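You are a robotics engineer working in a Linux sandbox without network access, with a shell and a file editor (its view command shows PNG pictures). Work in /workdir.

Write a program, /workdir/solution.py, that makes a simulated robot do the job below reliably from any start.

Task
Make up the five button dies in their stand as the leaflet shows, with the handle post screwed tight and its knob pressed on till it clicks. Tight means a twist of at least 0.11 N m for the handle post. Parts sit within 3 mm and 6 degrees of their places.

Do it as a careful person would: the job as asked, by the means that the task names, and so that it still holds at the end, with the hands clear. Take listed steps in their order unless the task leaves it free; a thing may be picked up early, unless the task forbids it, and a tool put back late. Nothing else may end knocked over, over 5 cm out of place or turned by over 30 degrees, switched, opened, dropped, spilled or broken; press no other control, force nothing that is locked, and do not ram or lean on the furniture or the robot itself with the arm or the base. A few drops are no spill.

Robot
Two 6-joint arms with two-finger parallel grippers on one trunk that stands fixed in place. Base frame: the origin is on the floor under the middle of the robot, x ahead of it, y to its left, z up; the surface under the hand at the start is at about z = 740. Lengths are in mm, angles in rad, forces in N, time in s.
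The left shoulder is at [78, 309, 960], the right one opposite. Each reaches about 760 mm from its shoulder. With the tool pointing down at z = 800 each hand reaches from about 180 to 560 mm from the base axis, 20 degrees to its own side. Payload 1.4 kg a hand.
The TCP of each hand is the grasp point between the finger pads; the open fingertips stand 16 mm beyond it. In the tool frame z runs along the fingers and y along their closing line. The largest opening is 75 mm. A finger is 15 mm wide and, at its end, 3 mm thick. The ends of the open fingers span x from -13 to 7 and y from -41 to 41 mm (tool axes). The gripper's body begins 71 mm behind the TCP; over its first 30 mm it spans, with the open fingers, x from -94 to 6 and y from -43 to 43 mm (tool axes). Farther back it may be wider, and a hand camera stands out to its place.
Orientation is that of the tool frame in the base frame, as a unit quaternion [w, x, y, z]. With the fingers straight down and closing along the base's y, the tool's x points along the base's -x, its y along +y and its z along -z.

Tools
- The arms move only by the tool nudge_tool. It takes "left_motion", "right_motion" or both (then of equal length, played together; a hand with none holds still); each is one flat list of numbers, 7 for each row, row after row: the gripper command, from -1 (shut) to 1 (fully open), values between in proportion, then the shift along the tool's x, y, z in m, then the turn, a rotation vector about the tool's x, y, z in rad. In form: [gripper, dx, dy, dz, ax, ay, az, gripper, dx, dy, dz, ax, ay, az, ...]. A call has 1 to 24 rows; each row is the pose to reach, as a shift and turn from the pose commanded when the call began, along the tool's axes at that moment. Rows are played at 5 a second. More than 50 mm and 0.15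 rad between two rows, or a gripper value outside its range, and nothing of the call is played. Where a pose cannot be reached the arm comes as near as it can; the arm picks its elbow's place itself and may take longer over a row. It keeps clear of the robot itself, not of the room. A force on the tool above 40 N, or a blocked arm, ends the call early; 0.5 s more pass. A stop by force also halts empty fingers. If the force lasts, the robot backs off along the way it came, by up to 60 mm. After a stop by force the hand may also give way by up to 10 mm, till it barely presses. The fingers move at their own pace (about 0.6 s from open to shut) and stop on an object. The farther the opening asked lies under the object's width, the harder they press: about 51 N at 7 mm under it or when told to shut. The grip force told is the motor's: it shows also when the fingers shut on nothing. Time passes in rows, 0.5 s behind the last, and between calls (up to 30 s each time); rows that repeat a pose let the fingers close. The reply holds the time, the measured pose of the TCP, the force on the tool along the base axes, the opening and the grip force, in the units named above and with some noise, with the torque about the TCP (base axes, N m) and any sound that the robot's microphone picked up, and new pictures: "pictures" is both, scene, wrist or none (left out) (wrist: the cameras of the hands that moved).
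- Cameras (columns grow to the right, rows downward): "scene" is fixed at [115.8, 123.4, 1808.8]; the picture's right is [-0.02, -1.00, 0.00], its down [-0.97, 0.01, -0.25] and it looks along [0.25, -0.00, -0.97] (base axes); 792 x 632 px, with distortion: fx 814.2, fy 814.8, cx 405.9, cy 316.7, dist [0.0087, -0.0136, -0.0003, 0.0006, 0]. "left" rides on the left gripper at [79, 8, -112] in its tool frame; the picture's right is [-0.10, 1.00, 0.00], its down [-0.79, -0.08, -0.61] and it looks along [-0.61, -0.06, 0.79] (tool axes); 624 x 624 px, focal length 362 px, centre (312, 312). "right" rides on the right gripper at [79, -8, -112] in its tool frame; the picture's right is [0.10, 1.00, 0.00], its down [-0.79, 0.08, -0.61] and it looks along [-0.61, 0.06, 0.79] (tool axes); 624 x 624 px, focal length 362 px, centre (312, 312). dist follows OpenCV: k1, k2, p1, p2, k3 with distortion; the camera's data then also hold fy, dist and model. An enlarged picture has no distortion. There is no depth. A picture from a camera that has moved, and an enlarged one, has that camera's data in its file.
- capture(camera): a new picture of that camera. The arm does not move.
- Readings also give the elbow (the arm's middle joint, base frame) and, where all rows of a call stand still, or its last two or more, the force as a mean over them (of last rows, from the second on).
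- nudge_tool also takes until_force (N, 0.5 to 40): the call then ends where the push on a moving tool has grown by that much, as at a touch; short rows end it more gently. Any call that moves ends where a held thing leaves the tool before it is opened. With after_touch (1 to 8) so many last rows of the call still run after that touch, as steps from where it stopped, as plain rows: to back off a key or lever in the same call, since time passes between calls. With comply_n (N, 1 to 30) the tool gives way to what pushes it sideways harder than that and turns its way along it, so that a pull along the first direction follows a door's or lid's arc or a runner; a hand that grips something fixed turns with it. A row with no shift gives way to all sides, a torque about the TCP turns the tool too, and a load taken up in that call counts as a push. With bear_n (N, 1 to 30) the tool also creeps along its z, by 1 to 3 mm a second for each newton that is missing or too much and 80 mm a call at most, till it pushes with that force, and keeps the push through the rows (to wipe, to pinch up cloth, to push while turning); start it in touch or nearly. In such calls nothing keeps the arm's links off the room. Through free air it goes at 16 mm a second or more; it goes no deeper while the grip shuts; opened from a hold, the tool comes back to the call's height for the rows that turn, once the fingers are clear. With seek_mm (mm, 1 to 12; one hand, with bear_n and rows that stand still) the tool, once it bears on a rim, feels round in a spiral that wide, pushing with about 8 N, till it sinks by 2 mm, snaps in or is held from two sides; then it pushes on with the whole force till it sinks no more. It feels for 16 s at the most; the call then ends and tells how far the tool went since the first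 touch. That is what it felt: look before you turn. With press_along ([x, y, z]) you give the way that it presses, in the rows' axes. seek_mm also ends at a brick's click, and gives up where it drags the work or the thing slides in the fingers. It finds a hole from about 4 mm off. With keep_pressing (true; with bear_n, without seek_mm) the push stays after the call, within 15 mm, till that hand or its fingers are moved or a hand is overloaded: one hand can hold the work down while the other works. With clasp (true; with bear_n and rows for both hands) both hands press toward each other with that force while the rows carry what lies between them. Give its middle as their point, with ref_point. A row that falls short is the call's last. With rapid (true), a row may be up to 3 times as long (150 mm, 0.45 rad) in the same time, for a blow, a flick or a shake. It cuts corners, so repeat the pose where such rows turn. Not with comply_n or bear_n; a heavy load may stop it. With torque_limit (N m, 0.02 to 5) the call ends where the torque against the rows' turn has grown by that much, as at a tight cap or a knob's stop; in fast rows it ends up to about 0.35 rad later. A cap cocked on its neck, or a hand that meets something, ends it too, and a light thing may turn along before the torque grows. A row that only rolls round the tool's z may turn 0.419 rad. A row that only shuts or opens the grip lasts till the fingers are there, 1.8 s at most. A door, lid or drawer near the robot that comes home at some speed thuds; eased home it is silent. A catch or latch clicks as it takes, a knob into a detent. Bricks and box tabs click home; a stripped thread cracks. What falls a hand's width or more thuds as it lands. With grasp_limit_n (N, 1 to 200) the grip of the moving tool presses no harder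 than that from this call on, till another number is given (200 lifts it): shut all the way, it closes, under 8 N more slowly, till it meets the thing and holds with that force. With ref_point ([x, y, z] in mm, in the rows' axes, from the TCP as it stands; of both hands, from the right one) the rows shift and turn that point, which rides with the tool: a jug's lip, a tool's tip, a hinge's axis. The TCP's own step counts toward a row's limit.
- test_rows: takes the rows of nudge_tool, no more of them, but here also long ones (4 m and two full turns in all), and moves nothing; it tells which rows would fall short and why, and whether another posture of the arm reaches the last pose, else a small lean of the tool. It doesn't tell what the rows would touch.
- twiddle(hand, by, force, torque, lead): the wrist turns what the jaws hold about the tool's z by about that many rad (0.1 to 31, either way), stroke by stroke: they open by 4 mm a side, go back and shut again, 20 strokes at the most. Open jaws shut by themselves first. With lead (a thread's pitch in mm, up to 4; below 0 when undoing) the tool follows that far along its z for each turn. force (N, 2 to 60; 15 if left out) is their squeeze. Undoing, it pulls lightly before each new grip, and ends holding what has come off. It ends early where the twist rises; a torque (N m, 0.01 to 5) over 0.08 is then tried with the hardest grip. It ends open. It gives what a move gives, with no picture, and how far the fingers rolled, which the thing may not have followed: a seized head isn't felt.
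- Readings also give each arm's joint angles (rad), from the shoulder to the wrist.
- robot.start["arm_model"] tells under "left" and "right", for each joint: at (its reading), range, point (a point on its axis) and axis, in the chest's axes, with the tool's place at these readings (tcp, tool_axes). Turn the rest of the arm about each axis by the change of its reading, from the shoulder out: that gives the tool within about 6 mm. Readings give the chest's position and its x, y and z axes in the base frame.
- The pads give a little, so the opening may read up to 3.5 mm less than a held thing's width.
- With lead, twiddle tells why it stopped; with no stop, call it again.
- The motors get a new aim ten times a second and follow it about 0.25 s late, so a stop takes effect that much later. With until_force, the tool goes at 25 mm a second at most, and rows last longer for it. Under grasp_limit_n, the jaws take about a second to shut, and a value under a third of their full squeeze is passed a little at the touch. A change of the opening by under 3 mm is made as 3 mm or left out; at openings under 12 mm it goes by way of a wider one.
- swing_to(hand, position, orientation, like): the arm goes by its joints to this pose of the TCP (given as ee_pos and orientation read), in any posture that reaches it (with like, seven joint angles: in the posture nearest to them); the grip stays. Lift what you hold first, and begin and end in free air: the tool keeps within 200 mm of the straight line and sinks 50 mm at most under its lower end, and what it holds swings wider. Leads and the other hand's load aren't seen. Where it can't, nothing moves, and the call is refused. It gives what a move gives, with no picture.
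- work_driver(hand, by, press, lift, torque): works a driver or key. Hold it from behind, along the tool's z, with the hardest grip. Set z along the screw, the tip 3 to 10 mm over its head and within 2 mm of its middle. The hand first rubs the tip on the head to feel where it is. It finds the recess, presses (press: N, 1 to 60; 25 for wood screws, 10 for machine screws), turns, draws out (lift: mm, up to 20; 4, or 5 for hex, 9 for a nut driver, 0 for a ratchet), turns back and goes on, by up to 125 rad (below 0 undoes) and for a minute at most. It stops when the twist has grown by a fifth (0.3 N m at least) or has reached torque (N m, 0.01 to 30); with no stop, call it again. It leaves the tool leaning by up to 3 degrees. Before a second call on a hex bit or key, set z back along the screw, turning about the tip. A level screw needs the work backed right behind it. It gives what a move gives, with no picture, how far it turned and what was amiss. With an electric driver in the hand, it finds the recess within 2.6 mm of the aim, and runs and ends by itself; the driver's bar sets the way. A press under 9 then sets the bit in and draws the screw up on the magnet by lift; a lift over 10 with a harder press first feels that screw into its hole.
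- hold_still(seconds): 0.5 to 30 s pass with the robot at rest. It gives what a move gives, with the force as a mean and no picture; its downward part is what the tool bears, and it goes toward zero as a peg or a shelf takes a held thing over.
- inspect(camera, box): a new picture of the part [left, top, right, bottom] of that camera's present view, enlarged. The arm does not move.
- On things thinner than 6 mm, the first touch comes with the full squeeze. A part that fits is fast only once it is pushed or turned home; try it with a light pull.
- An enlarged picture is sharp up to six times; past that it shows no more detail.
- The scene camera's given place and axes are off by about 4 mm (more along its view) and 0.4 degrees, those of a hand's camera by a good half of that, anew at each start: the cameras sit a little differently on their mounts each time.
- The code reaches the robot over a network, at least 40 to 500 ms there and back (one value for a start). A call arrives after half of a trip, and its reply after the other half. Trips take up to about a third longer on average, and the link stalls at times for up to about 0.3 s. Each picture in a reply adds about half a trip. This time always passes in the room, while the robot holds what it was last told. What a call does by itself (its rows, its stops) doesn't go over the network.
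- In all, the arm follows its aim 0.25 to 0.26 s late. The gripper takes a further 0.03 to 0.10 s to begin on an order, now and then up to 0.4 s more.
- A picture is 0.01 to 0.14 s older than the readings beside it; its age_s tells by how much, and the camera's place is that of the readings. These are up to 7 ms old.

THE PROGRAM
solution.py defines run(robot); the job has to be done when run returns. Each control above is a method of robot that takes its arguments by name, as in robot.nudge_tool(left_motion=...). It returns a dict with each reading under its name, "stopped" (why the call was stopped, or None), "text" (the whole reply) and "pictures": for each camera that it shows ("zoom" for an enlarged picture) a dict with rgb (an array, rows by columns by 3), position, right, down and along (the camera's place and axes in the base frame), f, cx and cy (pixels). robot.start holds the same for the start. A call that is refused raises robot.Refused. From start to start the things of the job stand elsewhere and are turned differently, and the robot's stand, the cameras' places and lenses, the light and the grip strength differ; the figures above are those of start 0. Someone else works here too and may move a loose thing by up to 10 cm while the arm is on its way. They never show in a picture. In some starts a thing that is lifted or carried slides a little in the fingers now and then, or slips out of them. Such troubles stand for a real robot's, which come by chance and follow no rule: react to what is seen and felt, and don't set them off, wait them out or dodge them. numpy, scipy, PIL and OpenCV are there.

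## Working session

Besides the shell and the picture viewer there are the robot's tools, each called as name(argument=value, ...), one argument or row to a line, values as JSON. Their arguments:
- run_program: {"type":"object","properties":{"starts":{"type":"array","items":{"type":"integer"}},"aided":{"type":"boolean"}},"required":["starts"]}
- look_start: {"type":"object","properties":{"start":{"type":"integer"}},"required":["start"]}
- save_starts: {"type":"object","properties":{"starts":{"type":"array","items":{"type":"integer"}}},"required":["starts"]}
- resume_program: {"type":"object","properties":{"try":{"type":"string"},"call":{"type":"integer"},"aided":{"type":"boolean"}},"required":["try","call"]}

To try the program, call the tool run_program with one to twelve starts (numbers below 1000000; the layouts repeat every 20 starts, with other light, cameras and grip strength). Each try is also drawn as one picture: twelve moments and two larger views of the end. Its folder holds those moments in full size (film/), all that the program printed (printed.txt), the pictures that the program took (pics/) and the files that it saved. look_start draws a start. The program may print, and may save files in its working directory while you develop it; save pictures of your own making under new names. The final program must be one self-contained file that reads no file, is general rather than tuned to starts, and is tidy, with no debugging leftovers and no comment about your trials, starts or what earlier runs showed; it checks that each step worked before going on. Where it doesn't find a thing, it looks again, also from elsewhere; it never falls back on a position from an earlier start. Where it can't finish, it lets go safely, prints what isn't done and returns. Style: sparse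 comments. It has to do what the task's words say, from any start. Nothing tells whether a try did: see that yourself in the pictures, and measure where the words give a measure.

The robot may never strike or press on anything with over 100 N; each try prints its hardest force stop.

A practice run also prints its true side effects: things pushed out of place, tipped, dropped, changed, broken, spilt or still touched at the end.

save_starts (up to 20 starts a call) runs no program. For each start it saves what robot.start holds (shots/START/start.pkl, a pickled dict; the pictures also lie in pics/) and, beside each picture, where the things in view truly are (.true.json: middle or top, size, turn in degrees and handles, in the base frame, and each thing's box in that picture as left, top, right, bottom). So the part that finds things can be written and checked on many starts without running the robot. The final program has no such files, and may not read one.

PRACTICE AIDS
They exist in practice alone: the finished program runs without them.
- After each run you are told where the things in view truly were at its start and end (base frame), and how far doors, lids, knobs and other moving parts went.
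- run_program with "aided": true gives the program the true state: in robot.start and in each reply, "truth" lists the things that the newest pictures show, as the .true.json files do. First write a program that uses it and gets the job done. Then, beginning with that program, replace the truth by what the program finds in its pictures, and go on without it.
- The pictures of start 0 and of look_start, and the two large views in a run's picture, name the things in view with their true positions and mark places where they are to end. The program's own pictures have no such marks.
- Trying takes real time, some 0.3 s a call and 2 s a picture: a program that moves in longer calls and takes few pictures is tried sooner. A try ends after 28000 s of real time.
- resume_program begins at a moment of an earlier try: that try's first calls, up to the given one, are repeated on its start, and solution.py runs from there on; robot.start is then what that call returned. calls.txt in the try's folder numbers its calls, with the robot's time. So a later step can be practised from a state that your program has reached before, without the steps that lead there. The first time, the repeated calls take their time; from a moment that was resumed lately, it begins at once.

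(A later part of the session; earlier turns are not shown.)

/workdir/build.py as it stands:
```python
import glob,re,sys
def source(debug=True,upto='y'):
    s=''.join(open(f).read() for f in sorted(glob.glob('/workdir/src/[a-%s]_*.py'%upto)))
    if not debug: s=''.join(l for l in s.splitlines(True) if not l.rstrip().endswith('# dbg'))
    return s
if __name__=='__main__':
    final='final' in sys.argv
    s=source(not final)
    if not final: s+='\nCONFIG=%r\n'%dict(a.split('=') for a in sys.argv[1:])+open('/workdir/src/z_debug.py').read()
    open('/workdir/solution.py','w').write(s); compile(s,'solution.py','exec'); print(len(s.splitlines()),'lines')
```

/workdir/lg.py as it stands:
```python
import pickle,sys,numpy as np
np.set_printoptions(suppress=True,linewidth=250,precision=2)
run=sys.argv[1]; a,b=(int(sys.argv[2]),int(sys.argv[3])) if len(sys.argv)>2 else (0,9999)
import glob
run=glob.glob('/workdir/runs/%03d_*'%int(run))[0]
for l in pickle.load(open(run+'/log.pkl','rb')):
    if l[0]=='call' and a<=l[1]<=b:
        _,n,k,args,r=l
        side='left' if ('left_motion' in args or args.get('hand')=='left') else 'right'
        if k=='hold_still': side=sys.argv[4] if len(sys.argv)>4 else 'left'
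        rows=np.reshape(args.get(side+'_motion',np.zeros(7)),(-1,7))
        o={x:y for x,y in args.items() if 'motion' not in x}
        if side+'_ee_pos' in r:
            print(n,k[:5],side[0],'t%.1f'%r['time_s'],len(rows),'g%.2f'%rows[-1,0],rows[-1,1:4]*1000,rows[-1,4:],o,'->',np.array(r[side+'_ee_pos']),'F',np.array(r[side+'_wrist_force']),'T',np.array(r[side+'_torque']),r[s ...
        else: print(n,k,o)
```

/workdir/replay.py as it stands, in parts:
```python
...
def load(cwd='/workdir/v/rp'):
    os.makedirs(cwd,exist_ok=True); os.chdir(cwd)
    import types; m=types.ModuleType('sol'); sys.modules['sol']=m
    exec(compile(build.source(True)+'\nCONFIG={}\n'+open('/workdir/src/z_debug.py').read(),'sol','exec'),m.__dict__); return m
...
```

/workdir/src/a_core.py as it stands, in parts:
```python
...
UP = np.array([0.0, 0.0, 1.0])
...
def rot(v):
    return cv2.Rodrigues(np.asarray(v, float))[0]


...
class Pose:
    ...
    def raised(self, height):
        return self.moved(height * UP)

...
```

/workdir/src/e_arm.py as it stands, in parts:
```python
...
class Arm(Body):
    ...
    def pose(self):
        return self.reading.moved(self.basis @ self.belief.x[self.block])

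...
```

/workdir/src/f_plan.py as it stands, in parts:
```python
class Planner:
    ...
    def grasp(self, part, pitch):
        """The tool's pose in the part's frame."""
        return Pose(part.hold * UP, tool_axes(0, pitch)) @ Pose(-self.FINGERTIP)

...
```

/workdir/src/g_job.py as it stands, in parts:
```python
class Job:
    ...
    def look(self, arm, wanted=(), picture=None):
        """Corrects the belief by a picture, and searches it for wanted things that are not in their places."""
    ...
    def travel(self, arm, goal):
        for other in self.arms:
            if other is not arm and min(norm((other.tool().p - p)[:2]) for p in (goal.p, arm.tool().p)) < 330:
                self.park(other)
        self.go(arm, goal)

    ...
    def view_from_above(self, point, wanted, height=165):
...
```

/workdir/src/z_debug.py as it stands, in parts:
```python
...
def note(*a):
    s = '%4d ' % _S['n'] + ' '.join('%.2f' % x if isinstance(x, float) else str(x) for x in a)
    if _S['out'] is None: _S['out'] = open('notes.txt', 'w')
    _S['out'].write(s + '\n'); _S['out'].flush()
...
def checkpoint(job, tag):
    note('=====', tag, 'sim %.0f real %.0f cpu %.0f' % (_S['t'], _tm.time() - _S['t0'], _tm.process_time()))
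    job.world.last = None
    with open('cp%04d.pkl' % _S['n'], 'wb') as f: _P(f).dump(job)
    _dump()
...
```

```bash
cd /workdir && cat runs/013*/notes.txt | cut -c1-200 | grep -v went | head -220
```

```text
  59 look left stand:85 tray:82/0.1 post:81 [-0.4 -1.4  2.2] [-0.1 -0.1  0.1]
  59 stroke 0 1.32 -2.28 False [0.15 0.27 4.44] 0.45 [-0.01  0.09  0.05]
  63 gap 24.60 26.00
  64 look left stand:80 post:71 [-0.7 -5.2  2.8] [ 0.1  0.2 -0. ]
  64 in hand [-5.87 -0.03 14.37] [-0.    0.01 -1.  ]
  67 look left stand:84 tray:84/0.1 post:81 [ 0.  -0.5  0.8] [0.  0.1 0.1]
  67 stroke 1 1.32 -2.28 False [-0.19  0.3   3.06] 0.62 [-0.22 -0.02  0.03]
  71 gap 24.60 26.00
  72 look left stand:81 post:75 [-0.2 -1.   0.4] [-0.1  0.1 -0.1]
  72 in hand [-1.   -0.02 10.73] [-0.  0. -1.]
  75 look left stand:84 tray:60/0.1 post:81 [-0.6 -0.4  0.7] [ 0.1 -0.1  0. ]
  75 stroke 2 1.32 -2.28 False [0.14 0.24 2.95] 0.40 [0.03 0.16 0.04]
  79 gap 24.60 26.00
  80 look left stand:81 post:72 [-0.2  0.   0.3] [0.  0.1 0. ]
  80 in hand [ 0.81  0.02 11.96] [-0.  0. -1.]
  83 look left stand:84 tray:68/0.1 post:82 [-0.3  0.1  0.1] [-0.  0.  0.]
  83 stroke 3 1.33 -2.27 False [0.17 0.27 2.49] 0.35 [-0.18  0.12  0.06]
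  87 gap 24.80 26.00
  88 look left stand:82 post:73 [0.1 0.  0.2] [-0.  -0.   0.1]
  88 in hand [-0.33  0.02 12.8 ] [-0.  0. -1.]
  91 look left stand:84 tray:71/0.1 post:81 [-0.   0.   0.5] [0.1 0.  0. ]
  91 stroke 4 1.32 -2.28 False [0.11 0.26 1.55] 0.42 [-0.07  0.13  0.05]
  95 gap 24.80 26.00
  96 look left stand:81 post:70 [0.2 0.3 0.4] [ 0.   0.1 -0. ]
  96 in hand [-0.52 -0.01 12.74] [ 0.  0. -1.]
  99 look left stand:84 tray:84/0.1 post:81 [-0.1 -0.2  0.3] [ 0.1 -0.   0.1]
  99 stroke 5 1.32 -2.28 False [0.18 0.3  1.13] 0.26 [-0.12  0.02  0.01]
 103 gap 24.60 26.00
 104 look left stand:82 post:74 [-0.2 -0.6 -0.1] [ 0.   0.1 -0.1]
 104 in hand [-0.14 -0.04 12.52] [-0.  0. -1.]
 107 look left stand:84 tray:74/0.1 post:82 [0.3 0.1 0.2] [ 0.  -0.   0.1]
 107 stroke 6 1.32 -2.28 False [0.1  0.26 0.19] 0.37 [-0.11  0.1   0.02]
 111 gap 24.40 26.00
 112 look left stand:82 post:74 [0.3 0.2 0.4] [ 0.1  0.1 -0.1]
 112 in hand [ 0.05 -0.02 12.53] [-0.  0. -1.]
 113    text nudge_tool stopped in row 16 (left hand): the torque grew by the amount asked; the commanded pose is now the measured one
 114 look left stand:81 tray:83/0.1 post:77 a3:58 [-0.1  1.5 -0.6] [ 0. -0. -0.]
 114 stroke 7 1.32 -2.28 True [0.04 0.12 0.05] 0.20 [-0.06  0.07 -0.02]
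 116 twist [0.07 0.06 0.15] -2.37
 118 twist [0.18 0.05 0.37] -4.55
 121 look left stand:81 tray:86/0.1 post:82 a1:57/0.5 a3:62 s4:86/0.4 p1:87 [ 0.1 -0.7 -0.5] [ 0.  -0.1 -0. ]
 121 seated? post [0.1  0.47 0.95] 0.14 0.82
 121 True
 121 ===== black anvil sim 339 real 219 cpu 8
 121 route black anvil left 1.60 10.00 None [1.61  inf]
 125 look left tray:27/0.4 a0:75 a2:51/0.3 s3:87/0.4 p0:76 p2:78/0.2 p3:70 [-0.6 -0.9 -1.2] [-0.1  0.1  0. ]
 126 at grasp off [-0.76  0.08  1.09] lag [ 0.89  0.06 -3.61]
 127 gap 37.00 38.00
 128 look left tray:48/0.3 a0:71 a2:38/0.2 s3:81/0.5 p0:74 p2:80/0.2 p3:73 [-0.1 -0.2 -0.5] [ 0.1 -0.  -0. ]
 128 in hand [-0.48 -0.1  16.02] [-0.17  0.01 -0.99]
 132 look left stand:78/0.4 tray:32/0.2 post:81 a0:75 p0:66/0.3 [-0.2  1.  -0.3] [-0.   0.1 -0.2]
 132 in hand [-0.45 -0.05 15.92] [-0.16  0.   -0.99]
 133 above [-0.07 -0.03  1.56]
 134 look left stand:78/0.4 tray:46/0.2 post:79 a0:80 p0:44/0.1 [-0.4 -0.  -0. ] [0.  0.1 0.1]
 134 above seen [ 0.06 -0.16  1.28] 0.21
 135 pushed [ 0.4  -0.23 -5.77] [0.6 0.3 0.9]
 136 home [ 0.33 -0.82 -1.02] [1.8 1.  0.2]
 139 look left stand:77/0.4 tray:48/0.2 post:78 a0:81 p0:56/0.2 [ 0.3 -0.3  0. ] [-0. -0.  0.]
 139 seated? black anvil [-0.4  -0.09 -0.62] 0.37 0.81
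 139 ===== blue anvil sim 382 real 264 cpu 11
 139 route blue anvil right 4.10 10.00 [275.  -5. 740.] [ inf 6.53 4.08 4.12 4.17 4.34 4.76]
 142 look right tray:46/0.3 a1:66 a3:64 s0:75/0.4 s2:78 p1:80 p4:74 knob:85/0.4 [-0.4 -2.  -0.2] [ 0.3 -0.1 -0. ]
 143 at grasp off [-1.86 -0.13 -0.2 ] lag [ 0.7  -0.68 -1.25]
 144 gap 32.00 33.00
 145 look right tray:30/0.1 a1:66 a3:61/0.2 s0:73/0.3 s2:83/0.4 p1:78 p4:76/0.6 knob:78/0.5 [ 0.2 -0.3 -0.1] [ 0.1  0.1 -0. ]
 145 in hand [-1.7   0.21 15.4 ] [-0.17  0.   -0.99]
 152 look right stand:60/0.0 tray:53/0.2 a1:66 s4:77/0.4 [ 3.1  3.5 -4.2] [-0.4 -0.3 -0.6]
 152 in hand [-1.8   0.13 15.16] [-0.15  0.   -0.99]
 153 set down [-0.31 -0.26  0.8 ] [-1.1 -0.9  2.4]
 155 route blue anvil left 1.30 10.00 None [1.29 6.45]
 162 look left stand:76/0.2 tray:68/0.3 a1:63 a3:47 s4:88/0.2 [-1.1  3.  -1.5] [-0.   0.1 -0. ]
 163 at grasp off [-1.12 -1.94 -0.91] lag [-0.56  2.28 -6.54]
 164 gap 31.70 33.00
 165 look left stand:71/0.1 tray:57/0.2 a1:64 [ 1.   0.6 -0.8] [ 0.1 -0.2  0.2]
 165 in hand [ 1.42 -0.03 14.06] [-0.17  0.   -0.99]
 168 look left stand:78/0.4 tray:80/0.3 post:74 a0:63 a1:70 s2:80 [-0.7 -0.2 -0. ] [ 0.1  0.3 -0.1]
 168 in hand [ 1.32  0.06 14.26] [-0.17  0.   -0.99]
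 169 above [-1.62 -0.26  0.65]
 170 look left stand:82/0.4 tray:79/0.3 post:79 a0:62/0.6 a1:76 s2:80 [0.1 0.1 0.2] [ 0.1 -0.   0.1]
 170 above seen [-1.58 -0.    0.92] 0.41
 173 look left stand:78/0.4 tray:79/0.3 post:78 a0:62 a1:72 s2:78 [-0.1 -0.  -0. ] [-0.1  0.  -0.1]
 174 above [-0.95 -0.19  1.82]
 175 look left stand:81/0.4 tray:79/0.3 post:78 a0:61 a1:78 s2:80 [0.1 0.4 0.1] [0.1 0.  0.1]
 175 above seen [-0.88  0.24  1.86] 0.47
 178 look left stand:78/0.4 tray:81/0.3 post:77 a0:64 a1:71 s2:81 [ 0.1 -0.1 -0.2] [ 0.1  0.1 -0.1]
 179 above [ 0.44 -0.98  1.85]
 180 look left stand:82/0.4 tray:80/0.3 post:78 a0:61/0.5 a1:78 s2:80 [-0.3  0.   0. ] [-0.1  0.  -0. ]
 180 above seen [ 0.14 -1.01  1.84] 0.53
 181 pushed [ 0.07 -0.68 -4.49] [ 0.   0.4 -0.1]
 182 home [ 0.15 -0.45 -0.6 ] [-0.7  1.3  2.1]
 185 look left stand:81/0.4 tray:85/0.3 post:77 a0:63/0.5 a1:80 s2:82 [-0.1 -0.  -0.4] [ 0. -0.  0.]
 185 seated? blue anvil [-0.31  0.03 -0.59] 0.29 0.80
 185 ===== red anvil sim 508 real 398 cpu 20
 185 route red anvil left 1.40 10.00 None [1.38  inf]
 188 look left stand:20/0.0 tray:51/0.2 a2:73 a4:61/0.3 s1:78/0.5 s3:77 p0:78 p2:67 p3:62/0.4 [-2.1  0.6 -0. ] [-0.1 -0.2  0. ]
 189 at grasp off [ 1.51 -0.12  0.87] lag [-0.16  1.04 -2.5 ]
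 190 gap 26.70 28.00
 191 look left tray:50/0.1 a2:64 a4:58/0.3 s1:81/0.3 s3:80 p0:65/0.3 p2:79/0.5 p3:52/0.2 [ 0.1 -0.8 -0.5] [ 0.  -0.2  0.1]
 191 in hand [ 1.57 -0.08 15.72] [-0.18 -0.   -0.98]
 195 look left stand:82/0.4 tray:74/0.3 post:80 a0:76/0.3 a1:64/0.4 a2:67 a3:60/0.6 [ 0.7  1.5 -0.4] [ 0.2  0.2 -0. ]
 195 in hand [ 1.49 -0.05 15.74] [-0.17 -0.01 -0.99]
 196 above [0.52 0.61 1.93]
 197 look left stand:81/0.4 tray:72/0.2 post:81 a0:75/0.3 a1:49/0.3 a2:71 a3:58/0.4 [0.  0.3 0.1] [ 0. -0.  0.]
 197 above seen [0.08 0.4  2.  ] 0.55
 198 pushed [-0.46 -0.74 -6.3 ] [0.2 1.  0. ]
 199 home [-0.17 -1.13 -0.48] [ 1.6 -0.4  2.9]
 202 look left stand:82/0.4 tray:71/0.2 post:79 a0:73/0.4 a1:53/0.3 a2:74 a3:64/0.4 [-0.2  0.1 -0.4] [0.  0.1 0. ]
 202 seated? red anvil [ 0.13  0.01 -0.02] 0.43 0.74
 202 ===== green anvil sim 552 real 446 cpu 23
 202 route green anvil left 3.80 20.00 None [3.84 4.44]
 205 look left tray:75/0.4 a3:65 s0:75 s2:82 s4:86 p1:82/0.5 p4:76 knob:62/0.4 [-1.5 -0.3 -1.8] [0.5 0.2 0.3]
 206 at grasp off [ 0.37 -0.85  2.34] lag [-0.97  2.05 -9.36]
 207 gap 21.60 23.00
 208 look left tray:66/0.3 a3:54 s0:79/0.5 s2:81 s4:87 p1:80/0.5 knob:78/0.2 [-0.6  0.6 -0.1] [ 0.1  0.  -0.1]
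 208 in hand [ 1.98 -0.1  16.63] [-0.37  0.   -0.93]
 212 look left stand:80/0.5 tray:78/0.1 post:73 a0:80 a1:57/0.4 a2:67/0.2 a3:58 p1:79/0.6 [ 0.3  3.5 -0.9] [ 0.2  0.2 -0. ]
 212 in hand [ 1.51 -0.14 16.76] [-0.36  0.   -0.93]
 213 above [-1.87 -1.72  1.37]
 214 look left stand:78/0.5 tray:68/0.1 post:76 a0:75/0.5 a1:60/0.4 a3:64 p1:80/0.2 [-0.1  0.2  0. ] [0.1 0.  0. ]
 214 above seen [-2.25 -1.56  1.12] 0.82
 217 look left stand:81/0.5 tray:79/0.1 post:72 a0:80 a1:59/0.4 a2:63/0.2 a3:61 p1:81/0.5 [-0.   0.4 -0.2] [-0.   0.   0.1]
 218 above [ 0.28 -0.3   2.29]
 219 look left stand:79/0.5 tray:74/0.1 post:77 a0:78/0.5 a1:63/0.4 a3:65 p1:88/0.2 [-0.1  0.3 -0.1] [ 0.1 -0.  -0. ]
 219 above seen [-0.87  0.4   1.52] 0.36
 222 look left stand:79/0.5 tray:81/0.2 post:75 a0:77 a1:62/0.4 a2:52/0.2 a3:60 p1:83/0.5 [ 0.   0.5 -0.2] [-0.   0.  -0.1]
 223 above [ 0.4  -1.11  1.18]
 224 look left stand:79/0.5 tray:80/0.1 post:78 a0:76/0.5 a1:54/0.4 a2:62/0.2 a3:66 p1:89/0.2 [0.1 0.5 0.3] [ 0. -0.  0.]
 224 above seen [ 0.55 -0.56  1.63] 0.28
 225 pushed [ 0.23 -0.28 -5.32] [ 0.   0.8 -0.1]
 226 home [ 0.5  -0.11 -1.12] [-0.8  0.   4.1]
 229 look left stand:80/0.5 post:78 a0:78/0.6 a1:58/0.4 a2:63/0.3 a3:77 p1:91/0.3 [-0.3  0.2 -0.3] [ 0.   0.1 -0. ]
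 229 seated? green anvil [ 0.22  0.15 -0.62] 0.46 0.77
 229 ===== yellow anvil sim 617 real 521 cpu 29
 229 route yellow anvil left 2.20 0.00 None [2.18  inf]
 233 look left stand:89/0.0 tray:49/0.4 a4:46 s1:67 s3:92/0.1 [-0.9  1.  -3.2] [ 1.   0.1 -0. ]
 234 at grasp off [-1.4   0.25 -0.38] lag [ 0.34  1.23 -2.79]
 235 gap 17.70 19.00
 236 look left tray:68/0.3 a4:58 s1:77 [ 0.  -1.   0.8] [-0.  -0.1 -0.1]
 236 in hand [-3.46 -0.25 15.47] [-0.01  0.01 -1.  ]
 239 look left stand:82/0.5 tray:45/0.3 post:75 a0:63 a1:73/0.4 a2:86/0.1 a3:71 a4:50 [ 1.  -0.1  0.3] [-0.1  0.   0.2]
 239 in hand [-3.98 -0.12 16.26] [-0.    0.01 -1.  ]
 240 above [-0.71 -1.67  1.53]
 241 look left stand:83/0.4 tray:53/0.2 post:77 a0:64/0.6 a1:75/0.4 a2:82/0.3 a3:74 a4:55 [-0.   0.   0.2] [-0.1  0.  -0. ]
 241 above seen [-0.86 -1.57  1.27] 0.55
 244 look left stand:83/0.5 tray:60/0.3 post:76 a0:65 a1:75/0.5 a2:90/0.2 a3:67 a4:55 [-0.  -0.5 -0.1] [0. 0. 0.]
 245 above [-0.25 -0.5   0.58]
 246 look left stand:83/0.4 tray:56/0.2 post:75 a0:63/0.6 a1:75/0.4 a2:85/0.2 a3:77 a4:56 [0.1 0.3 0.1] [ 0. -0.  0.]
 246 above seen [0.11 0.41 0.35] 0.30
 247 pushed [ 0.24 -0.78 -3.84] [0.5 0.9 2.8]
 248 home [ 0.17  0.02 -2.41] [0.1 1.4 4.2]
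 251 look left stand:83/0.4 tray:59/0.3 post:76 a0:62/0.6 a1:73/0.4 a2:85/0.2 a3:78 a4:70 [ 0.4 -0.  -0.3] [-0.1 -0.  -0. ]
 251 seated? yellow anvil [-0.03 -0.14  0.05] 0.79 0.70
 251 ===== black sleeve sim 673 real 584 cpu 33
 251 route black sleeve left 3.50 20.00 None [3.51  inf]
 255 look left tray:57/0.4 s0:80 s4:81 p1:80 knob:70 [-0.3  0.8 -3.6] [ 0.4  0.3 -0. ]
 256 at grasp off [-1.46 -0.49  0.56] lag [ 1.35 -0.23 -1.97]
 257 gap 45.80 46.40
 258 look left tray:44/0.3 s0:73 s4:84 p1:82 knob:68/0.3 [-0.6  1.1 -1. ] [ 0.2  0.  -0.1]
 258 in hand [-1.64 -0.09 14.63] [-0.34 -0.   -0.94]
 262 look left stand:75/0.3 tray:59/0.3 post:79 a0:82/0.3 a1:66/0.5 a2:78/0.2 a4:69 s0:79 p0:57 [-1.1 -0.1  0.8] [-0.4  0.   0. ]
 262 in hand [-1.63 -0.1  14.73] [-0.34 -0.   -0.94]
 263 above [-2.84 -0.39  0.68]
 264 look left stand:79/0.3 tray:50/0.2 post:78 a1:67 a2:77/0.2 a4:71 s0:78 p0:56 [ 0.1  0.  -0.3] [-0.   0.1  0. ]
 264 above seen [-2.81 -0.35  0.37] 0.51
 267 look left stand:76/0.3 tray:59/0.3 post:77 a0:81/0.1 a1:66/0.5 a2:81/0.2 a4:73 s0:78 p0:56 [-0.2 -0.2  0.2] [-0.  0.  0.]
 268 above [-1.75  1.82  1.75]
 269 look left stand:77/0.3 tray:59/0.2 post:77 a0:72/0.1 a1:68 a2:79/0.2 a4:73 s0:77 p0:58 [-0.  -0.7 -0.2] [-0.  0. -0.]
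 269 above seen [-1.91  0.73  1.6 ] 0.29
 272 look left stand:76/0.3 tray:66/0.3 post:78 a0:82/0.3 a1:70/0.5 a2:82/0.2 a4:75 s0:80 p0:60 [-0.4  0.6  0.1] [-0.  -0.  -0.1]
 273 above [-1.17  0.5  -0.65]
 274 look left stand:77/0.3 tray:65/0.2 post:77 a0:63/0.1 a1:61 a2:80/0.2 a4:72 s0:78 p0:63 [ 0.1  0.1 -0.2] [-0.   0.   0.1]
 274 above seen [-1.2   0.02 -0.47] 0.32
 275 pushed [ 0.46  0.21 -3.19] [ 0.4 -0.3  0.2]
 276 home [ 0.29 -0.11 -1.25] [-0.8  0.   3. ]
 279 look left stand:74/0.3 tray:62/0.3 post:77 a0:87/0.2 a1:62 a2:79/0.2 a4:75 s0:76 p0:63 [-0.9 -1.7  0.2] [-0.2 -0.  -0.2]
 279 seated? black sleeve [-0.19 -0.55 -0.68] 0.57 0.76
 279 ===== blue sleeve sim 743 real 665 cpu 39
 279 route blue sleeve left 1.40 10.00 None [1.42  inf]
 283 look left tray:44/0.4 s1:72 s3:78 p2:67/0.6 [ 0.2  0.6 -2. ] [-0.1  0.1  0.2]
 284 at grasp off [-0.   -0.61 -1.04] lag [ 3.07 -2.25 -2.01]
 285 gap 40.70 41.40
 286 look left tray:17/0.2 s1:79 s3:83/0.4 [ 0.7 -1.1 -0.5] [-0.  -0.  -0.1]
 286 in hand [-1.26 -0.1  14.72] [-0.18  0.   -0.98]
 290 look left stand:77/0.3 tray:79/0.3 post:76 a0:87/0.3 a1:87/0.1 a2:79 a4:82/0.3 s0:75 s1:76 s2:81 [-0.3  0.8  0.5] [0.  0.1 0.1]
 290 in hand [-1.12 -0.08 14.55] [-0.16 -0.   -0.99]
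 291 above [-1.1  1.8  1.2]
 292 look left stand:80/0.3 tray:84/0.3 post:76 a0:88/0.3 a1:68/0.1 a2:77 a4:87/0.2 s0:78 s1:76 s2:81 [0.3 0.2 0.1] [ 0.  -0.   0.1]
 292 above seen [-0.87  2.03  1.31] 0.49
 295 look left stand:79/0.3 tray:84/0.3 post:77 a0:87/0.3 a2:79 a4:84/0.2 s0:81 s1:75 s2:79 [-0.2 -0.1 -0. ] [ 0.  -0.1 -0.1]
 296 above [-1.48  2.15  0.04]
 297 look left stand:78/0.3 tray:84/0.3 post:75 a0:88/0.3 a2:80 a4:83/0.2 s0:81 s1:77 s2:81 [0.  0.2 0. ] [0.1 0.1 0.1]
 297 above seen [-1.33  2.61  0.4 ] 0.65
 300 look left stand:78/0.3 tray:85/0.3 post:77 a0:85/0.3 a2:78 a4:83/0.2 s0:83 s1:76 s2:81 [0.1 0.2 0.2] [-0.1 -0.  -0. ]
 301 above [-0.98  3.45  1.34]
 302 look left stand:79/0.3 tray:84/0.3 post:78 a0:89/0.3 a2:79 a4:85/0.2 s0:82 s1:77 s2:81 [-0.2 -0.1 -0.5] [ 0.1  0.  -0.1]
 302 above seen [-1.41  2.39  0.96] 0.59
 303 pushed [ 0.97  0.26 -4.58] [0.1 0.4 0. ]
 304 home [ 0.49  0.15 -1.2 ] [0.7 0.4 1.5]
 307 look left stand:81/0.3 tray:85/0.3 post:74 a0:87/0.3 a1:83/0.3 a2:76 s0:83 s1:78 s2:80 [0.2 0.2 0.2] [-0.   0.1  0.1]
 307 seated? blue sleeve [ 0.11  0.03 -0.44] 0.55 0.78
 307 ===== red sleeve sim 810 real 741 cpu 43
 307 route red sleeve right 2.50 20.00 None [6.26 2.54]
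 314 look right stand:64/0.1 tray:74/0.3 s1:71/0.3 s2:78 [1.1 0.2 0.6] [-0.2  0.5 -0.3]
 315 at grasp off [ 0.85 -1.03 -0.67] lag [-0.12 -0.95 -1.47]
 316 gap 35.60 36.40
 317 look right stand:46/0.1 tray:47/0.2 s2:77 [ 0.   0.6 -0. ] [-0.1 -0.  -0.2]
 317 in hand [-1.43  0.02 14.29] [-0.35  0.   -0.94]
 320 look right stand:70/0.4 tray:44/0.4 post:49/0.2 a2:62/0.4 a3:54 s0:49/0.3 s1:80/0.5 s2:76 [ 1.9  2.4 -2.5] [-0.4  0.1 -0.3]
 320 in hand [-1.52  0.03 14.22] [-0.35  0.   -0.94]
 321 above [-0.65  0.1  -1.39]
 322 look right stand:67/0.4 tray:36/0.3 post:47/0.2 a2:53/0.2 a3:59 s0:53/0.3 s1:79/0.5 s2:74 [ 0.2  0.3 -0.4] [-0.   0.   0.1]
 322 above seen [-0.54  0.41 -1.59] 0.26
 323 pushed [-0.05 -0.17 -6.15] [0.8 0.9 0.2]
 324 home [-0.99  0.59 -0.11] [-2.  -2.4  2.7]
 327 look right stand:71/0.5 tray:44/0.4 post:56/0.5 a2:61/0.2 a3:57 a4:78/0.2 s0:61/0.6 s1:84/0.4 s2:80 p0:59/0.2 [ 0.1  0.4 -0.8] [-0.1 -0.1 -0.1]
 327 seated? red sleeve [-0.05  0.03 -0.  ] 0.11 0.80
 327 ===== green sleeve sim 865 real 798 cpu 47
 327 route green sleeve left 2.20 10.00 None [2.21  inf]
 330 look left tray:58/0.4 s3:80 p0:73/0.6 p2:71 p3:70/0.4 [-0.9  0.7 -0.4] [-0.2 -0.1  0. ]
 331 at grasp off [-1.2  -0.18  0.76] lag [ 2.57 -1.62 -3.4 ]
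```

```bash
cd /workdir && cat runs/013*/notes.txt | cut -c1-200 | grep -v went | tail -n +221 | grep -v "look\|above \[" ; python3 lg.py 13 348 368 | cut -c1-220
```

```text
 332 gap 29.90 31.40
 333 in hand [-1.49  0.02 15.67] [-0.19 -0.01 -0.98]
 340 in hand [-1.42 -0.13 15.63] [-0.19 -0.01 -0.98]
 342 above seen [-0.89  1.45  0.45] 0.35
 347 above seen [-0.18  0.27  3.85] 0.21
 348 pushed [ 0.77 -0.79 -6.78] [0.3 1.3 0.1]
 349 home [ 1.    0.2  -0.97] [-4.5  1.8  4. ]
 352 seated? green sleeve [ 0.07 -0.02 -0.01] 0.95 0.80
 352 ===== yellow sleeve sim 932 real 890 cpu 51
 352 route yellow sleeve left 2.40 10.00 None [2.41  inf]
 356 at grasp off [-1.16 -0.86 -0.5 ] lag [ 1.75  0.26 -1.18]
 357 gap 26.50 27.40
 358 in hand [-0.2  -0.14 15.58] [-0.17  0.01 -0.99]
 359    text nudge_tool stopped in row 5 (left hand): the held thing left the tool; the commanded pose is now the measured one
 359 PRINT the yellow sleeve slipped out of the fingers
 366 route yellow sleeve left 2.30 10.00 None [2.34  inf]
 374 at grasp off [-0.03 -0.71  0.53] lag [-4.37  0.33 -4.06]
 375 gap 26.20 27.40
 376 in hand [ 0.28 -0.1  16.3 ] [-0.17  0.   -0.99]
 380 in hand [ 0.49 -0.14 16.06] [-0.17  0.   -0.99]
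 382 above seen [-0.82 -1.19  1.13] 0.19
 387 above seen [ 0.57 -0.55  1.66] 0.15
 388 pushed [ 0.45 -0.69 -4.97] [-0.6  1.5  1.5]
 389 home [-0.36 -1.55 -0.87] [-3.8  2.2  3.9]
 392 seated? yellow sleeve [-0.45  0.16  0.39] 0.53 0.77
 392 ===== black plunger sim 1049 real 998 cpu 58
 392 route black plunger left 1.40 10.00 None [1.36  inf]
 396 at grasp off [-0.65  0.59 -0.87] lag [-2.45 -1.69 -6.57]
 397 gap 42.80 44.00
 398 in hand [-0.94 -0.12 14.38] [-0.18  0.   -0.98]
 401 in hand [-0.94 -0.06 14.34] [-0.18 -0.   -0.98]
 403 above seen [-0.42  0.89  0.06] 0.39
 408 above seen [ 0.17  0.16 -0.19] 0.22
 409 pushed [-0.09  0.51 -6.12] [ 3.9 -1.3  0.8]
 410 home [ 0.37  0.49 -1.42] [ 0.9 -0.4 -0.2]
 413 seated? black plunger [ 0.07 -0.06 -1.25] 0.63 0.81
 413 ===== blue plunger sim 1102 real 1064 cpu 62
 413 route blue plunger right 4.00 10.00 [275.  -5. 740.] [5.68 5.03 4.04 4.13 4.14 4.51 4.33]
 418 at grasp off [ 1.26 -1.32 -0.08] lag [-0.87 -1.36 -4.61]
 419 gap 37.50 39.00
 420 in hand [ 1.76  0.23 15.77] [-0.18 -0.01 -0.98]
 426 in hand [ 1.84  0.14 15.27] [-0.18 -0.   -0.98]
 427 set down [-0.52 -0.2   0.18] [-1.4 -0.8  3.9]
 429 route blue plunger left 1.30 10.00 None [1.25 5.07]
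 437 at grasp off [-0.28 -0.29 -1.44] lag [-4.16 -0.02 -2.83]
 438 gap 37.50 39.00
 439 in hand [ 0.32  0.07 13.89] [-0.17 -0.01 -0.99]
 442 in hand [ 0.19  0.06 14.23] [-0.17 -0.01 -0.99]
 444 above seen [1.18 0.01 1.88] 0.40
 449 above seen [0.65 1.2  0.27] 0.30
 454 above seen [0.34 0.24 1.8 ] 0.15
 455 pushed [ 0.84  1.1  -6.6 ] [ 1.5 -0.9  1.1]
 456 home [ 0.86 -0.18 -0.46] [ 2.2 -1.3  3.6]
 459 seated? blue plunger [ 0.39  0.33 -0.31] 1.25 0.89
 459 ===== red plunger sim 1232 real 1213 cpu 72
 459 route red plunger left 1.20 10.00 None [1.19  inf]
 464 at grasp off [ 0.35 -0.95 -0.83] lag [-1.18 -1.1  -6.27]
 465 gap 32.70 34.00
 466 in hand [-0.24 -0.06 12.8 ] [-0.17 -0.01 -0.98]
 470 in hand [-0.12 -0.06 12.72] [-0.18 -0.01 -0.98]
 472 above seen [0.24 1.03 2.59] 0.36
 477 above seen [-0.62  0.22  1.78] 0.22
 478 pushed [-0.49 -0.81 -7.04] [-1.3  0.9  0.4]
 479 home [ 0.22 -0.5   0.24] [ 0.4 -0.1  2.5]
 482 seated? red plunger [ 0.42  0.69 -0.84] 1.21 0.81
 482 ===== green plunger sim 1294 real 1292 cpu 76
 482 route green plunger left 2.10 10.00 None [2.06  inf]
 487 at grasp off [-0.06 -1.15 -1.84] lag [ 0.05  1.31 -0.81]
 488 gap 27.60 29.00
 489 in hand [-1.04 -0.1  12.34] [-0.18  0.   -0.98]
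 493 in hand [-1.09 -0.08 12.43] [-0.18 -0.   -0.98]
 495 above seen [-0.9  -0.11 -1.44] 0.24
 500 above seen [-0.96 -0.09  2.14] 0.38
 505 above seen [ 0.25 -1.07  2.22] 0.40
 506 pushed [ 0.34 -0.68 -7.85] [0.4 0.2 0.7]
 507 home [-0.15 -1.3   0.73] [0.  0.1 4.9]
 510 seated? green plunger [-0.29  0.16 -0.17] 0.89 0.83
 510 ===== yellow plunger sim 1366 real 1389 cpu 82
 510 route yellow plunger right 3.90 10.00 [275.  -5. 740.] [ inf  inf 3.87 3.93 4.   4.19 4.14]
 515 at grasp off [ 0.78 -0.03 -0.66] lag [-0.72 -2.58 -3.03]
 516 gap 23.70 25.00
 517 in hand [ 0.58  0.3  15.55] [-0.19 -0.   -0.98]
 524 in hand [ 0.79  0.2  14.75] [-0.17 -0.   -0.98]
 525 set down [-0.55  0.18  1.06] [-0.4 -0.5  3.6]
 527 route yellow plunger left 1.10 10.00 None [1.06  inf]
 535 at grasp off [-2.49  0.42 -1.31] lag [-0.53  2.3  -2.09]
 536 gap 23.70 25.00
 537 in hand [-1.78  0.21 14.7 ] [-0.17 -0.01 -0.99]
 541 in hand [-1.86  0.11 15.05] [-0.18 -0.01 -0.98]
 543 above seen [-0.29 -0.87  0.68] 0.70
 548 above seen [-0.07 -0.3   1.76] 0.33
 549 pushed [ 0.13 -0.72 -7.68] [-0.2  0.8  1.1]
 550 home [ 0.74 -0.35 -0.62] [-2.9  0.4  3.5]
 553 seated? yellow plunger [-0.28  0.09  0.45] 1.22 0.85
 553 ===== knob sim 1488 real 1517 cpu 92
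 553 Traceback (most recent call last):
  File "solution.py", line 1429, in run
    if 'exp' in CONFIG: exec(open('/workdir/' + CONFIG['exp']).read(), globals()); experiment(Job(r))
                                                                                   ~~~~~~~~~~^^^^^^^^
  File "<string>", line 6, in experiment
  File "solution.py", line 1362, in work
    if part.kind == "knob": raise Unfinished("knob")  # dbg
                            ^^^^^^^^^^^^^^^^^^^^^^^^
<run_path>.Unfinished: knob

 553 END sim 1488 real 1517 cpu 92
348 nudge l t924.7 8 g-1.00 [ 2.13  0.39 10.63] [-0. -0. -0.] {'until_force': 25} -> [309.6 150.4 811.9] F [0.3 1.3 0.1] T [ 0.05  0.05 -0.02] 29.9 50.3 
349 nudge l t927.0 7 g-1.00 [ 2.4   0.44 11.97] [-0.  0.  0.] {'until_force': 25} -> [309.8 151.6 801.7] F [-4.5  1.8  4. ] T [ 0.05 -0.06  0.02] 29.9 50.8 
350 nudge l t929.1 3 g0.16 [0. 0. 0.] [-0.  0. -0.] {} -> [309.4 151.3 802. ] F [ 0.5  0.7 -0.1] T [0.   0.02 0.01] 43.7 0.0 
351 nudge l t931.0 5 g0.16 [ -6.87  -1.25 -34.3 ] [ 0. -0. -0.] {} -> [308.8 150.  829.8] F [-0.7  0.5 -1.7] T [-0.02 -0.06 -0.01] 43.7 0.0 
352 nudge l t932.0 1 g0.16 [0. 0. 0.] [-0.  0. -0.] {'pictures': 'wrist'} -> [308.9 150.  829.7] F [ 0.1 -0.4 -0.9] T [-0.03 -0.04 -0.04] 43.7 0.0 
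353 nudge l t938.6 21 g0.21 [-220.8   -87.63   65.32] [-0.06  0.03 -0.25] {} -> [287.8 -96.8 818.2] F [0.5 0.6 1.2] T [ 0.05  0.05 -0.01] 43.7 0.0 
354 nudge l t941.5 10 g0.21 [ 2.41 -3.12 13.88] [ 0. -0.  0.] {'until_force': 25} -> [285.1 -97.1 804.9] F [ 4.6 -6.6 -0.4] T [ 0.11  0.08 -0.01] 43.7 0.1 
355 nudge l t942.5 1 g0.21 [0. 0. 0.] [ 0. -0.  0.] {'pictures': 'wrist'} -> [285.  -96.6 804.2] F [-0.6 -0.1 -0.2] T [ 0.05  0.03 -0.04] 43.7 0.1 
356 nudge l t946.7 14 g0.21 [ 4.28 -0.95 30.93] [-0.01 -0.    0.  ] {'until_force': 20} -> [282.8 -98.6 772.4] F [-0.4  0.1  2. ] T [ 0.03  0.06 -0.05] 43.7 0.1 
357 nudge l t948.3 3 g-1.00 [0. 0. 0.] [0. 0. 0.] {} -> [283.4 -98.1 772.5] F [-0.6  1.5  1.1] T [ 0.    0.01 -0.02] 26.5 51.1 
358 nudge l t949.4 1 g-1.00 [0. 0. 0.] [0. 0. 0.] {'pictures': 'wrist'} -> [283.4 -98.1 772.5] F [0.3 1.8 1.6] T [-0.03  0.03 -0.01] 26.5 50.8 
359 nudge l t952.3 24 g-1.00 [ 138.09  194.7  -168.08] [0.04 0.01 0.2 ] {} -> [281.8 -94.3 817.9] F [-0.8  1.  -0.9] T [0.03 0.02 0.04] 0.0 34.9 stopped in row 5 (left hand): the held thing left the tool; the commanded p
360 nudge l t958.0 24 g-1.00 [ 216.42  308.88 -128.68] [-0.11  0.07 -0.96] {} -> [428.5 263.6 904.9] F [ 7.3 -0.9  1.2] T [0.   0.01 0.01] 0.0 34.9 
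361 nudge l t962.6 19 g-1.00 [154.46 210.13 -52.25] [-0.02  0.07 -0.78] {} -> [287.  484.8 947.3] F [1.8 1.2 0.1] T [-0.01 -0.02  0.01] 0.0 35.4 
362 nudge l t965.5 10 g-1.00 [-0.23 -3.55 13.99] [-0.  0. -0.] {'until_force': 25} -> [286.8 482.4 934.5] F [0.9 1.2 0.6] T [-0.02  0.04 -0.01] 0.0 35.8 
363 nudge r t971.2 24 g0.29 [212.08 300.39  -3.24] [-0.09  0.   -1.27] {} -> [ 313.6 -126.8  926.4] F [-2.3 -2.5  0.6] T [-0.02  0.08  0.  ] 48.5 0.1 
364 nudge r t973.1 5 g0.29 [ 5.03 54.19  6.71] [-0.01  0.   -0.17] {} -> [278.7 -82.4 920. ] F [0.3 0.6 1.6] T [-0.02 -0.01 -0.02] 48.5 0.1 
365 nudge r t975.9 10 g0.29 [ 0.72 -3.7  13.93] [-0. -0.  0.] {'until_force': 25} -> [282.1 -85.4 906.7] F [0.7 0.6 0.8] T [-0.01  0.04 -0.04] 48.5 0.0 
366 nudge r t977.0 1 g0.29 [0. 0. 0.] [-0. -0.  0.] {'pictures': 'wrist'} -> [282.  -85.5 906.8] F [-1.1  1.3  0.1] T [-0.05  0.04 -0.02] 48.5 0.0 
367 nudge r t984.4 24 g0.29 [ 199.37 -284.16  -58.59] [ 0.09 -0.    1.21] {} -> [ 328.9 -432.1  944.6] F [-5.   3.6 -3.5] T [-0.02 -0.12  0.08] 48.5 0.0 
368 nudge r t986.4 6 g0.29 [  9.71 -69.22  -0.29] [0.02 0.   0.23] {} -> [ 291.1 -488.8  947.8] F [ 0.8 -1.4  1.1] T [0.06 0.05 0.02] 48.5 0.1 
```

View /workdir/runs/013_start0/film.png

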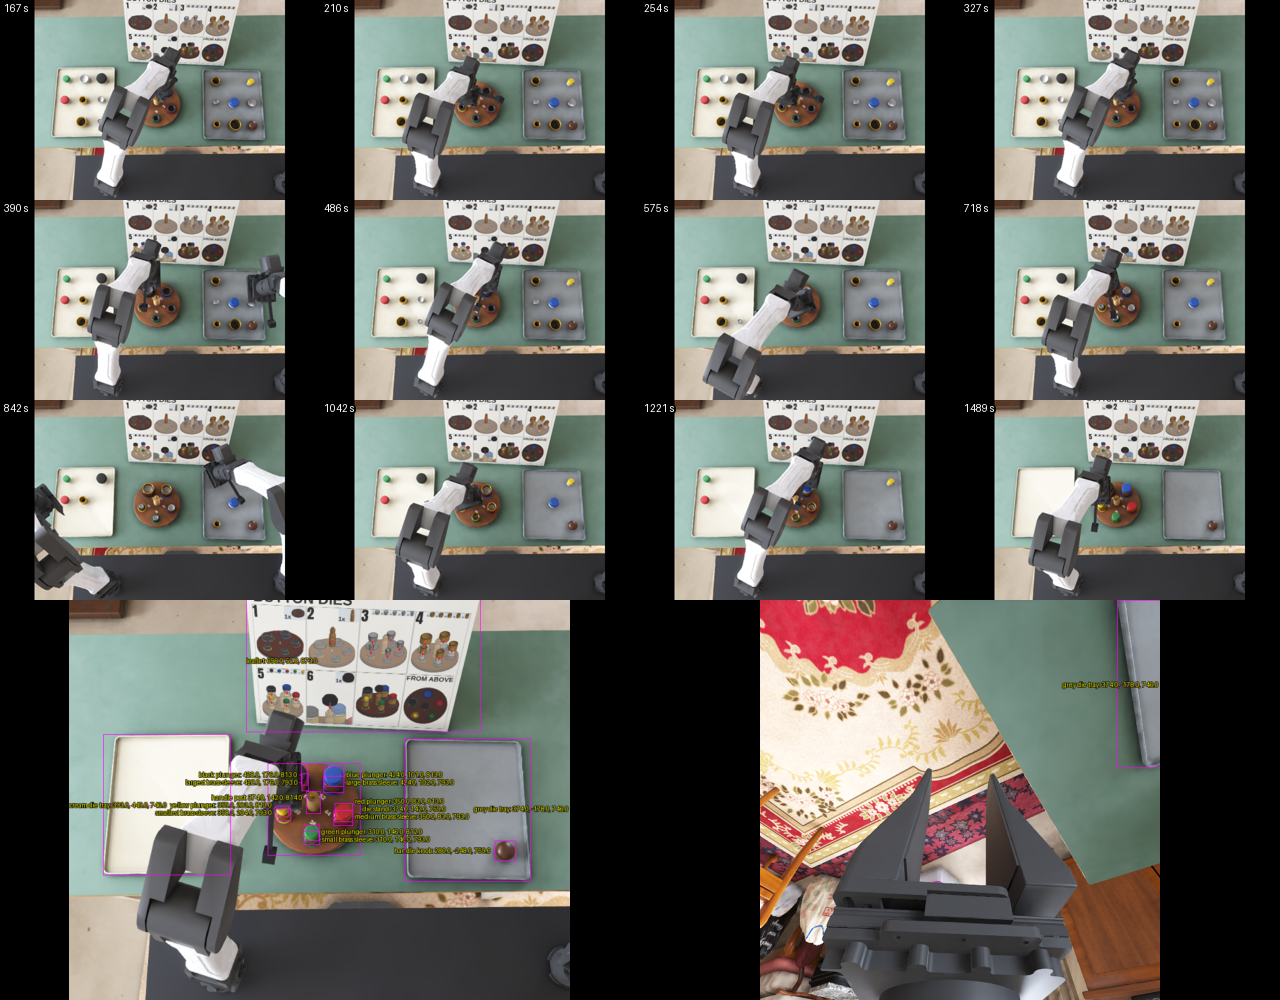

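```bash
cd /workdir && cat > e1.py <<'E'
def experiment(job):
    part=job.world.parts[-1]; R=job.robot
    arm=job.arms[1]
    job.view_from_above(part.pose().p,[part],120)
    for pitch,yaw,h in ((0.0,0.8,25),(0.5,0.8,15),(0.9,0.5,25)):
        goal=part.pose()@Pose(R=rot(yaw*UP))@job.planner.grasp(part,pitch)
        try: job.travel(arm,goal.raised(h+10))
        except Mishap as e: note(e); continue
        job.look(arm,[part])
        r=R.capture(camera='right')
        note([t for t in r.get('truth',[]) if 'knob' in t['name'] or 'post' in t['name']])
        note(part.pose().p)
    checkpoint(job,'k')
E
python3 build.py cp=013_start0/cp0553.pkl exp=e1.py; tail -2 runs/013_start0/calls.txt
```

```text
1433 lines
552 1487.3 s nudge_tool
553 1488.4 s nudge_tool
```

resume_program(
  try="013_start0",
  call=553,
  aided=true,
)

```text
start 0: the program ran to its end; ended at 1514 s after 11 calls; force stops 0; side effects: none; picture: runs/014_start0/film.png
truly, at the start (base frame, mm): die stand middle [375.0, 142.0, 759.0], turned -130.0 degrees; smallest anvil middle [302.0, 375.0, 758.0], turned -90.0 degrees; smallest brass sleeve middle [285.0, -100.0, 759.0], turned -92.0 degrees; yellow plunger middle [464.0, -255.0, 762.0], turned -92.0 degrees; small anvil middle [377.0, -104.0, 758.0], turned -92.0 degrees; small brass sleeve middle [393.0, 449.0, 759.0], turned -90.0 degrees; green plunger middle [485.0, 524.0, 762.0], turned -90.0 degrees; medium anvil middle [394.0, 375.0, 758.0], turned -90.0 degrees; medium brass sleeve middle [469.0, -107.0, 759.0], turned -92.0 degrees; red plunger middle [393.0, 523.0, 762.0], turned -90.0 degrees; large anvil middle [372.0, -252.0, 758.0], turned -92.0 degrees; large brass sleeve middle [301.0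, 449.0, 759.0], turned -90.0 degrees; blue plunger middle [374.0, -178.0, 762.0], turned -92.0 degrees; largest anvil middle [485.0, 450.0, 758.0], turned -90.0 degrees; largest brass sleeve middle [282.0, -174.0, 759.0], turned -92.0 degrees; black plunger middle [486.0, 376.0, 762.0], turned -90.0 degrees
truly, at the end (base frame, mm): die stand middle [374.0, 142.0, 759.0], turned -130.0 degrees; smallest brass sleeve middle [358.0, 204.0, 793.0], turned -112.0 degrees; yellow plunger middle [358.0, 203.0, 813.0], turned 28.0 degrees; small brass sleeve middle [310.0, 146.0, 793.0], turned -180.0 degrees; green plunger middle [310.0, 146.0, 813.0], turned -120.0 degrees; medium brass sleeve middle [351.0, 82.0, 793.0], turned -62.0 degrees; red plunger middle [350.0, 82.0, 813.0], turned -135.0 degrees; large brass sleeve middle [424.0, 102.0, 793.0], turned -165.0 degrees; blue plunger middle [423.0, 102.0, 813.0], turned -2.0 degrees; largest brass sleeve middle [428.0, 176.0, 793.0], turned -17.0 degrees; black plunger middle [427.0, 176.0, 813.0], turned -105.0 degrees; handle post middle [374.0, 142.0, 814.0], turned -15.0 degrees; handle knob middle [280.0, -248.0, 759.0], turned -92.0 degrees; grey die tray middle [374.0, -178.0, 746.0], turned -92.0 degrees; cream die tray middle [393.0, 449.0, 746.0], turned -90.0 degrees; leaflet middle [656.0, 52.0, 873.0], turned -93.0 degrees
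```

```bash
cd /workdir && cat runs/014*/notes.txt | cut -c1-900 | grep -v went; ls runs/014*/ runs/014*/pics
```

```text
 556 lost tray 0.13
 556 look right stand:67/0.1 knob:66 [-0.1 -1.   3.8] [-0.2  0.4 -0.2]
 559 look right knob:88 [-1.2 -2.8  1.6] [-0.2  0.  -0.1]
 560 []
 560 [ 268.33 -252.69  744.02]
 563 look right stand:63/0.1 tray:19/0.3 knob:73 [-2.9 -3.8 -1.9] [ 0.  -0.4  0.3]
 564 []
 564 [ 268.18 -253.02  744.  ]
 564 a pose is out of reach
 564 ===== k sim 1513 real 1352 cpu 3
 564 END sim 1513 real 1352 cpu 3
runs/014_start0/:
calls.txt
cp0564.pkl
film
film.png
log.pkl
notes.txt
o0556_right.jpg
o0559_right.jpg
o0563_right.jpg
pics
printed.txt
solution.py
start.pkl

runs/014_start0/pics:
613_left.json
613_left.png
616_right.json
616_right.png
620_right.json
620_right.png
621_right.json
621_right.png
624_right.json
624_right.png
625_right.json
625_right.png
```

```bash
cd /workdir && python3 - <<'E'
from PIL import Image
import numpy as np,pickle
L=[l for l in pickle.load(open('runs/014_start0/log.pkl','rb')) if l[0]=='look']
ims=[]
for l,f in zip(L,(616,620,624)):
    p,R=l[3]; k=[v for v in l[4] if v[0]=='knob'][0]
    q=(k[1]+[0,0,15]-p)@R; u=q[:2]/q[2]*361.5+311.5; s=int(32*361.5/q[2])
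    box=(int(u[0]-s),int(u[1]-s),int(u[0]+s),int(u[1]+s))
    ims.append(Image.open('runs/014_start0/pics/%d_right.png'%f).crop(box).resize((520,520),Image.BICUBIC))
    ims.append(Image.open('runs/014_start0/o%04d_right.jpg'%l[1]).crop([2*b for b in box]).resize((520,520),Image.BICUBIC))
W=Image.new('RGB',(1560,1040))
for i,im in enumerate(ims): W.paste(im,(520*(i//2),520*(i%2)))
W.save('v/a.png')
E
grep -il knob shots/*/pics/*.true.json shots/*/*.true.json 2>/dev/null | head
```

```text
(no output)
```

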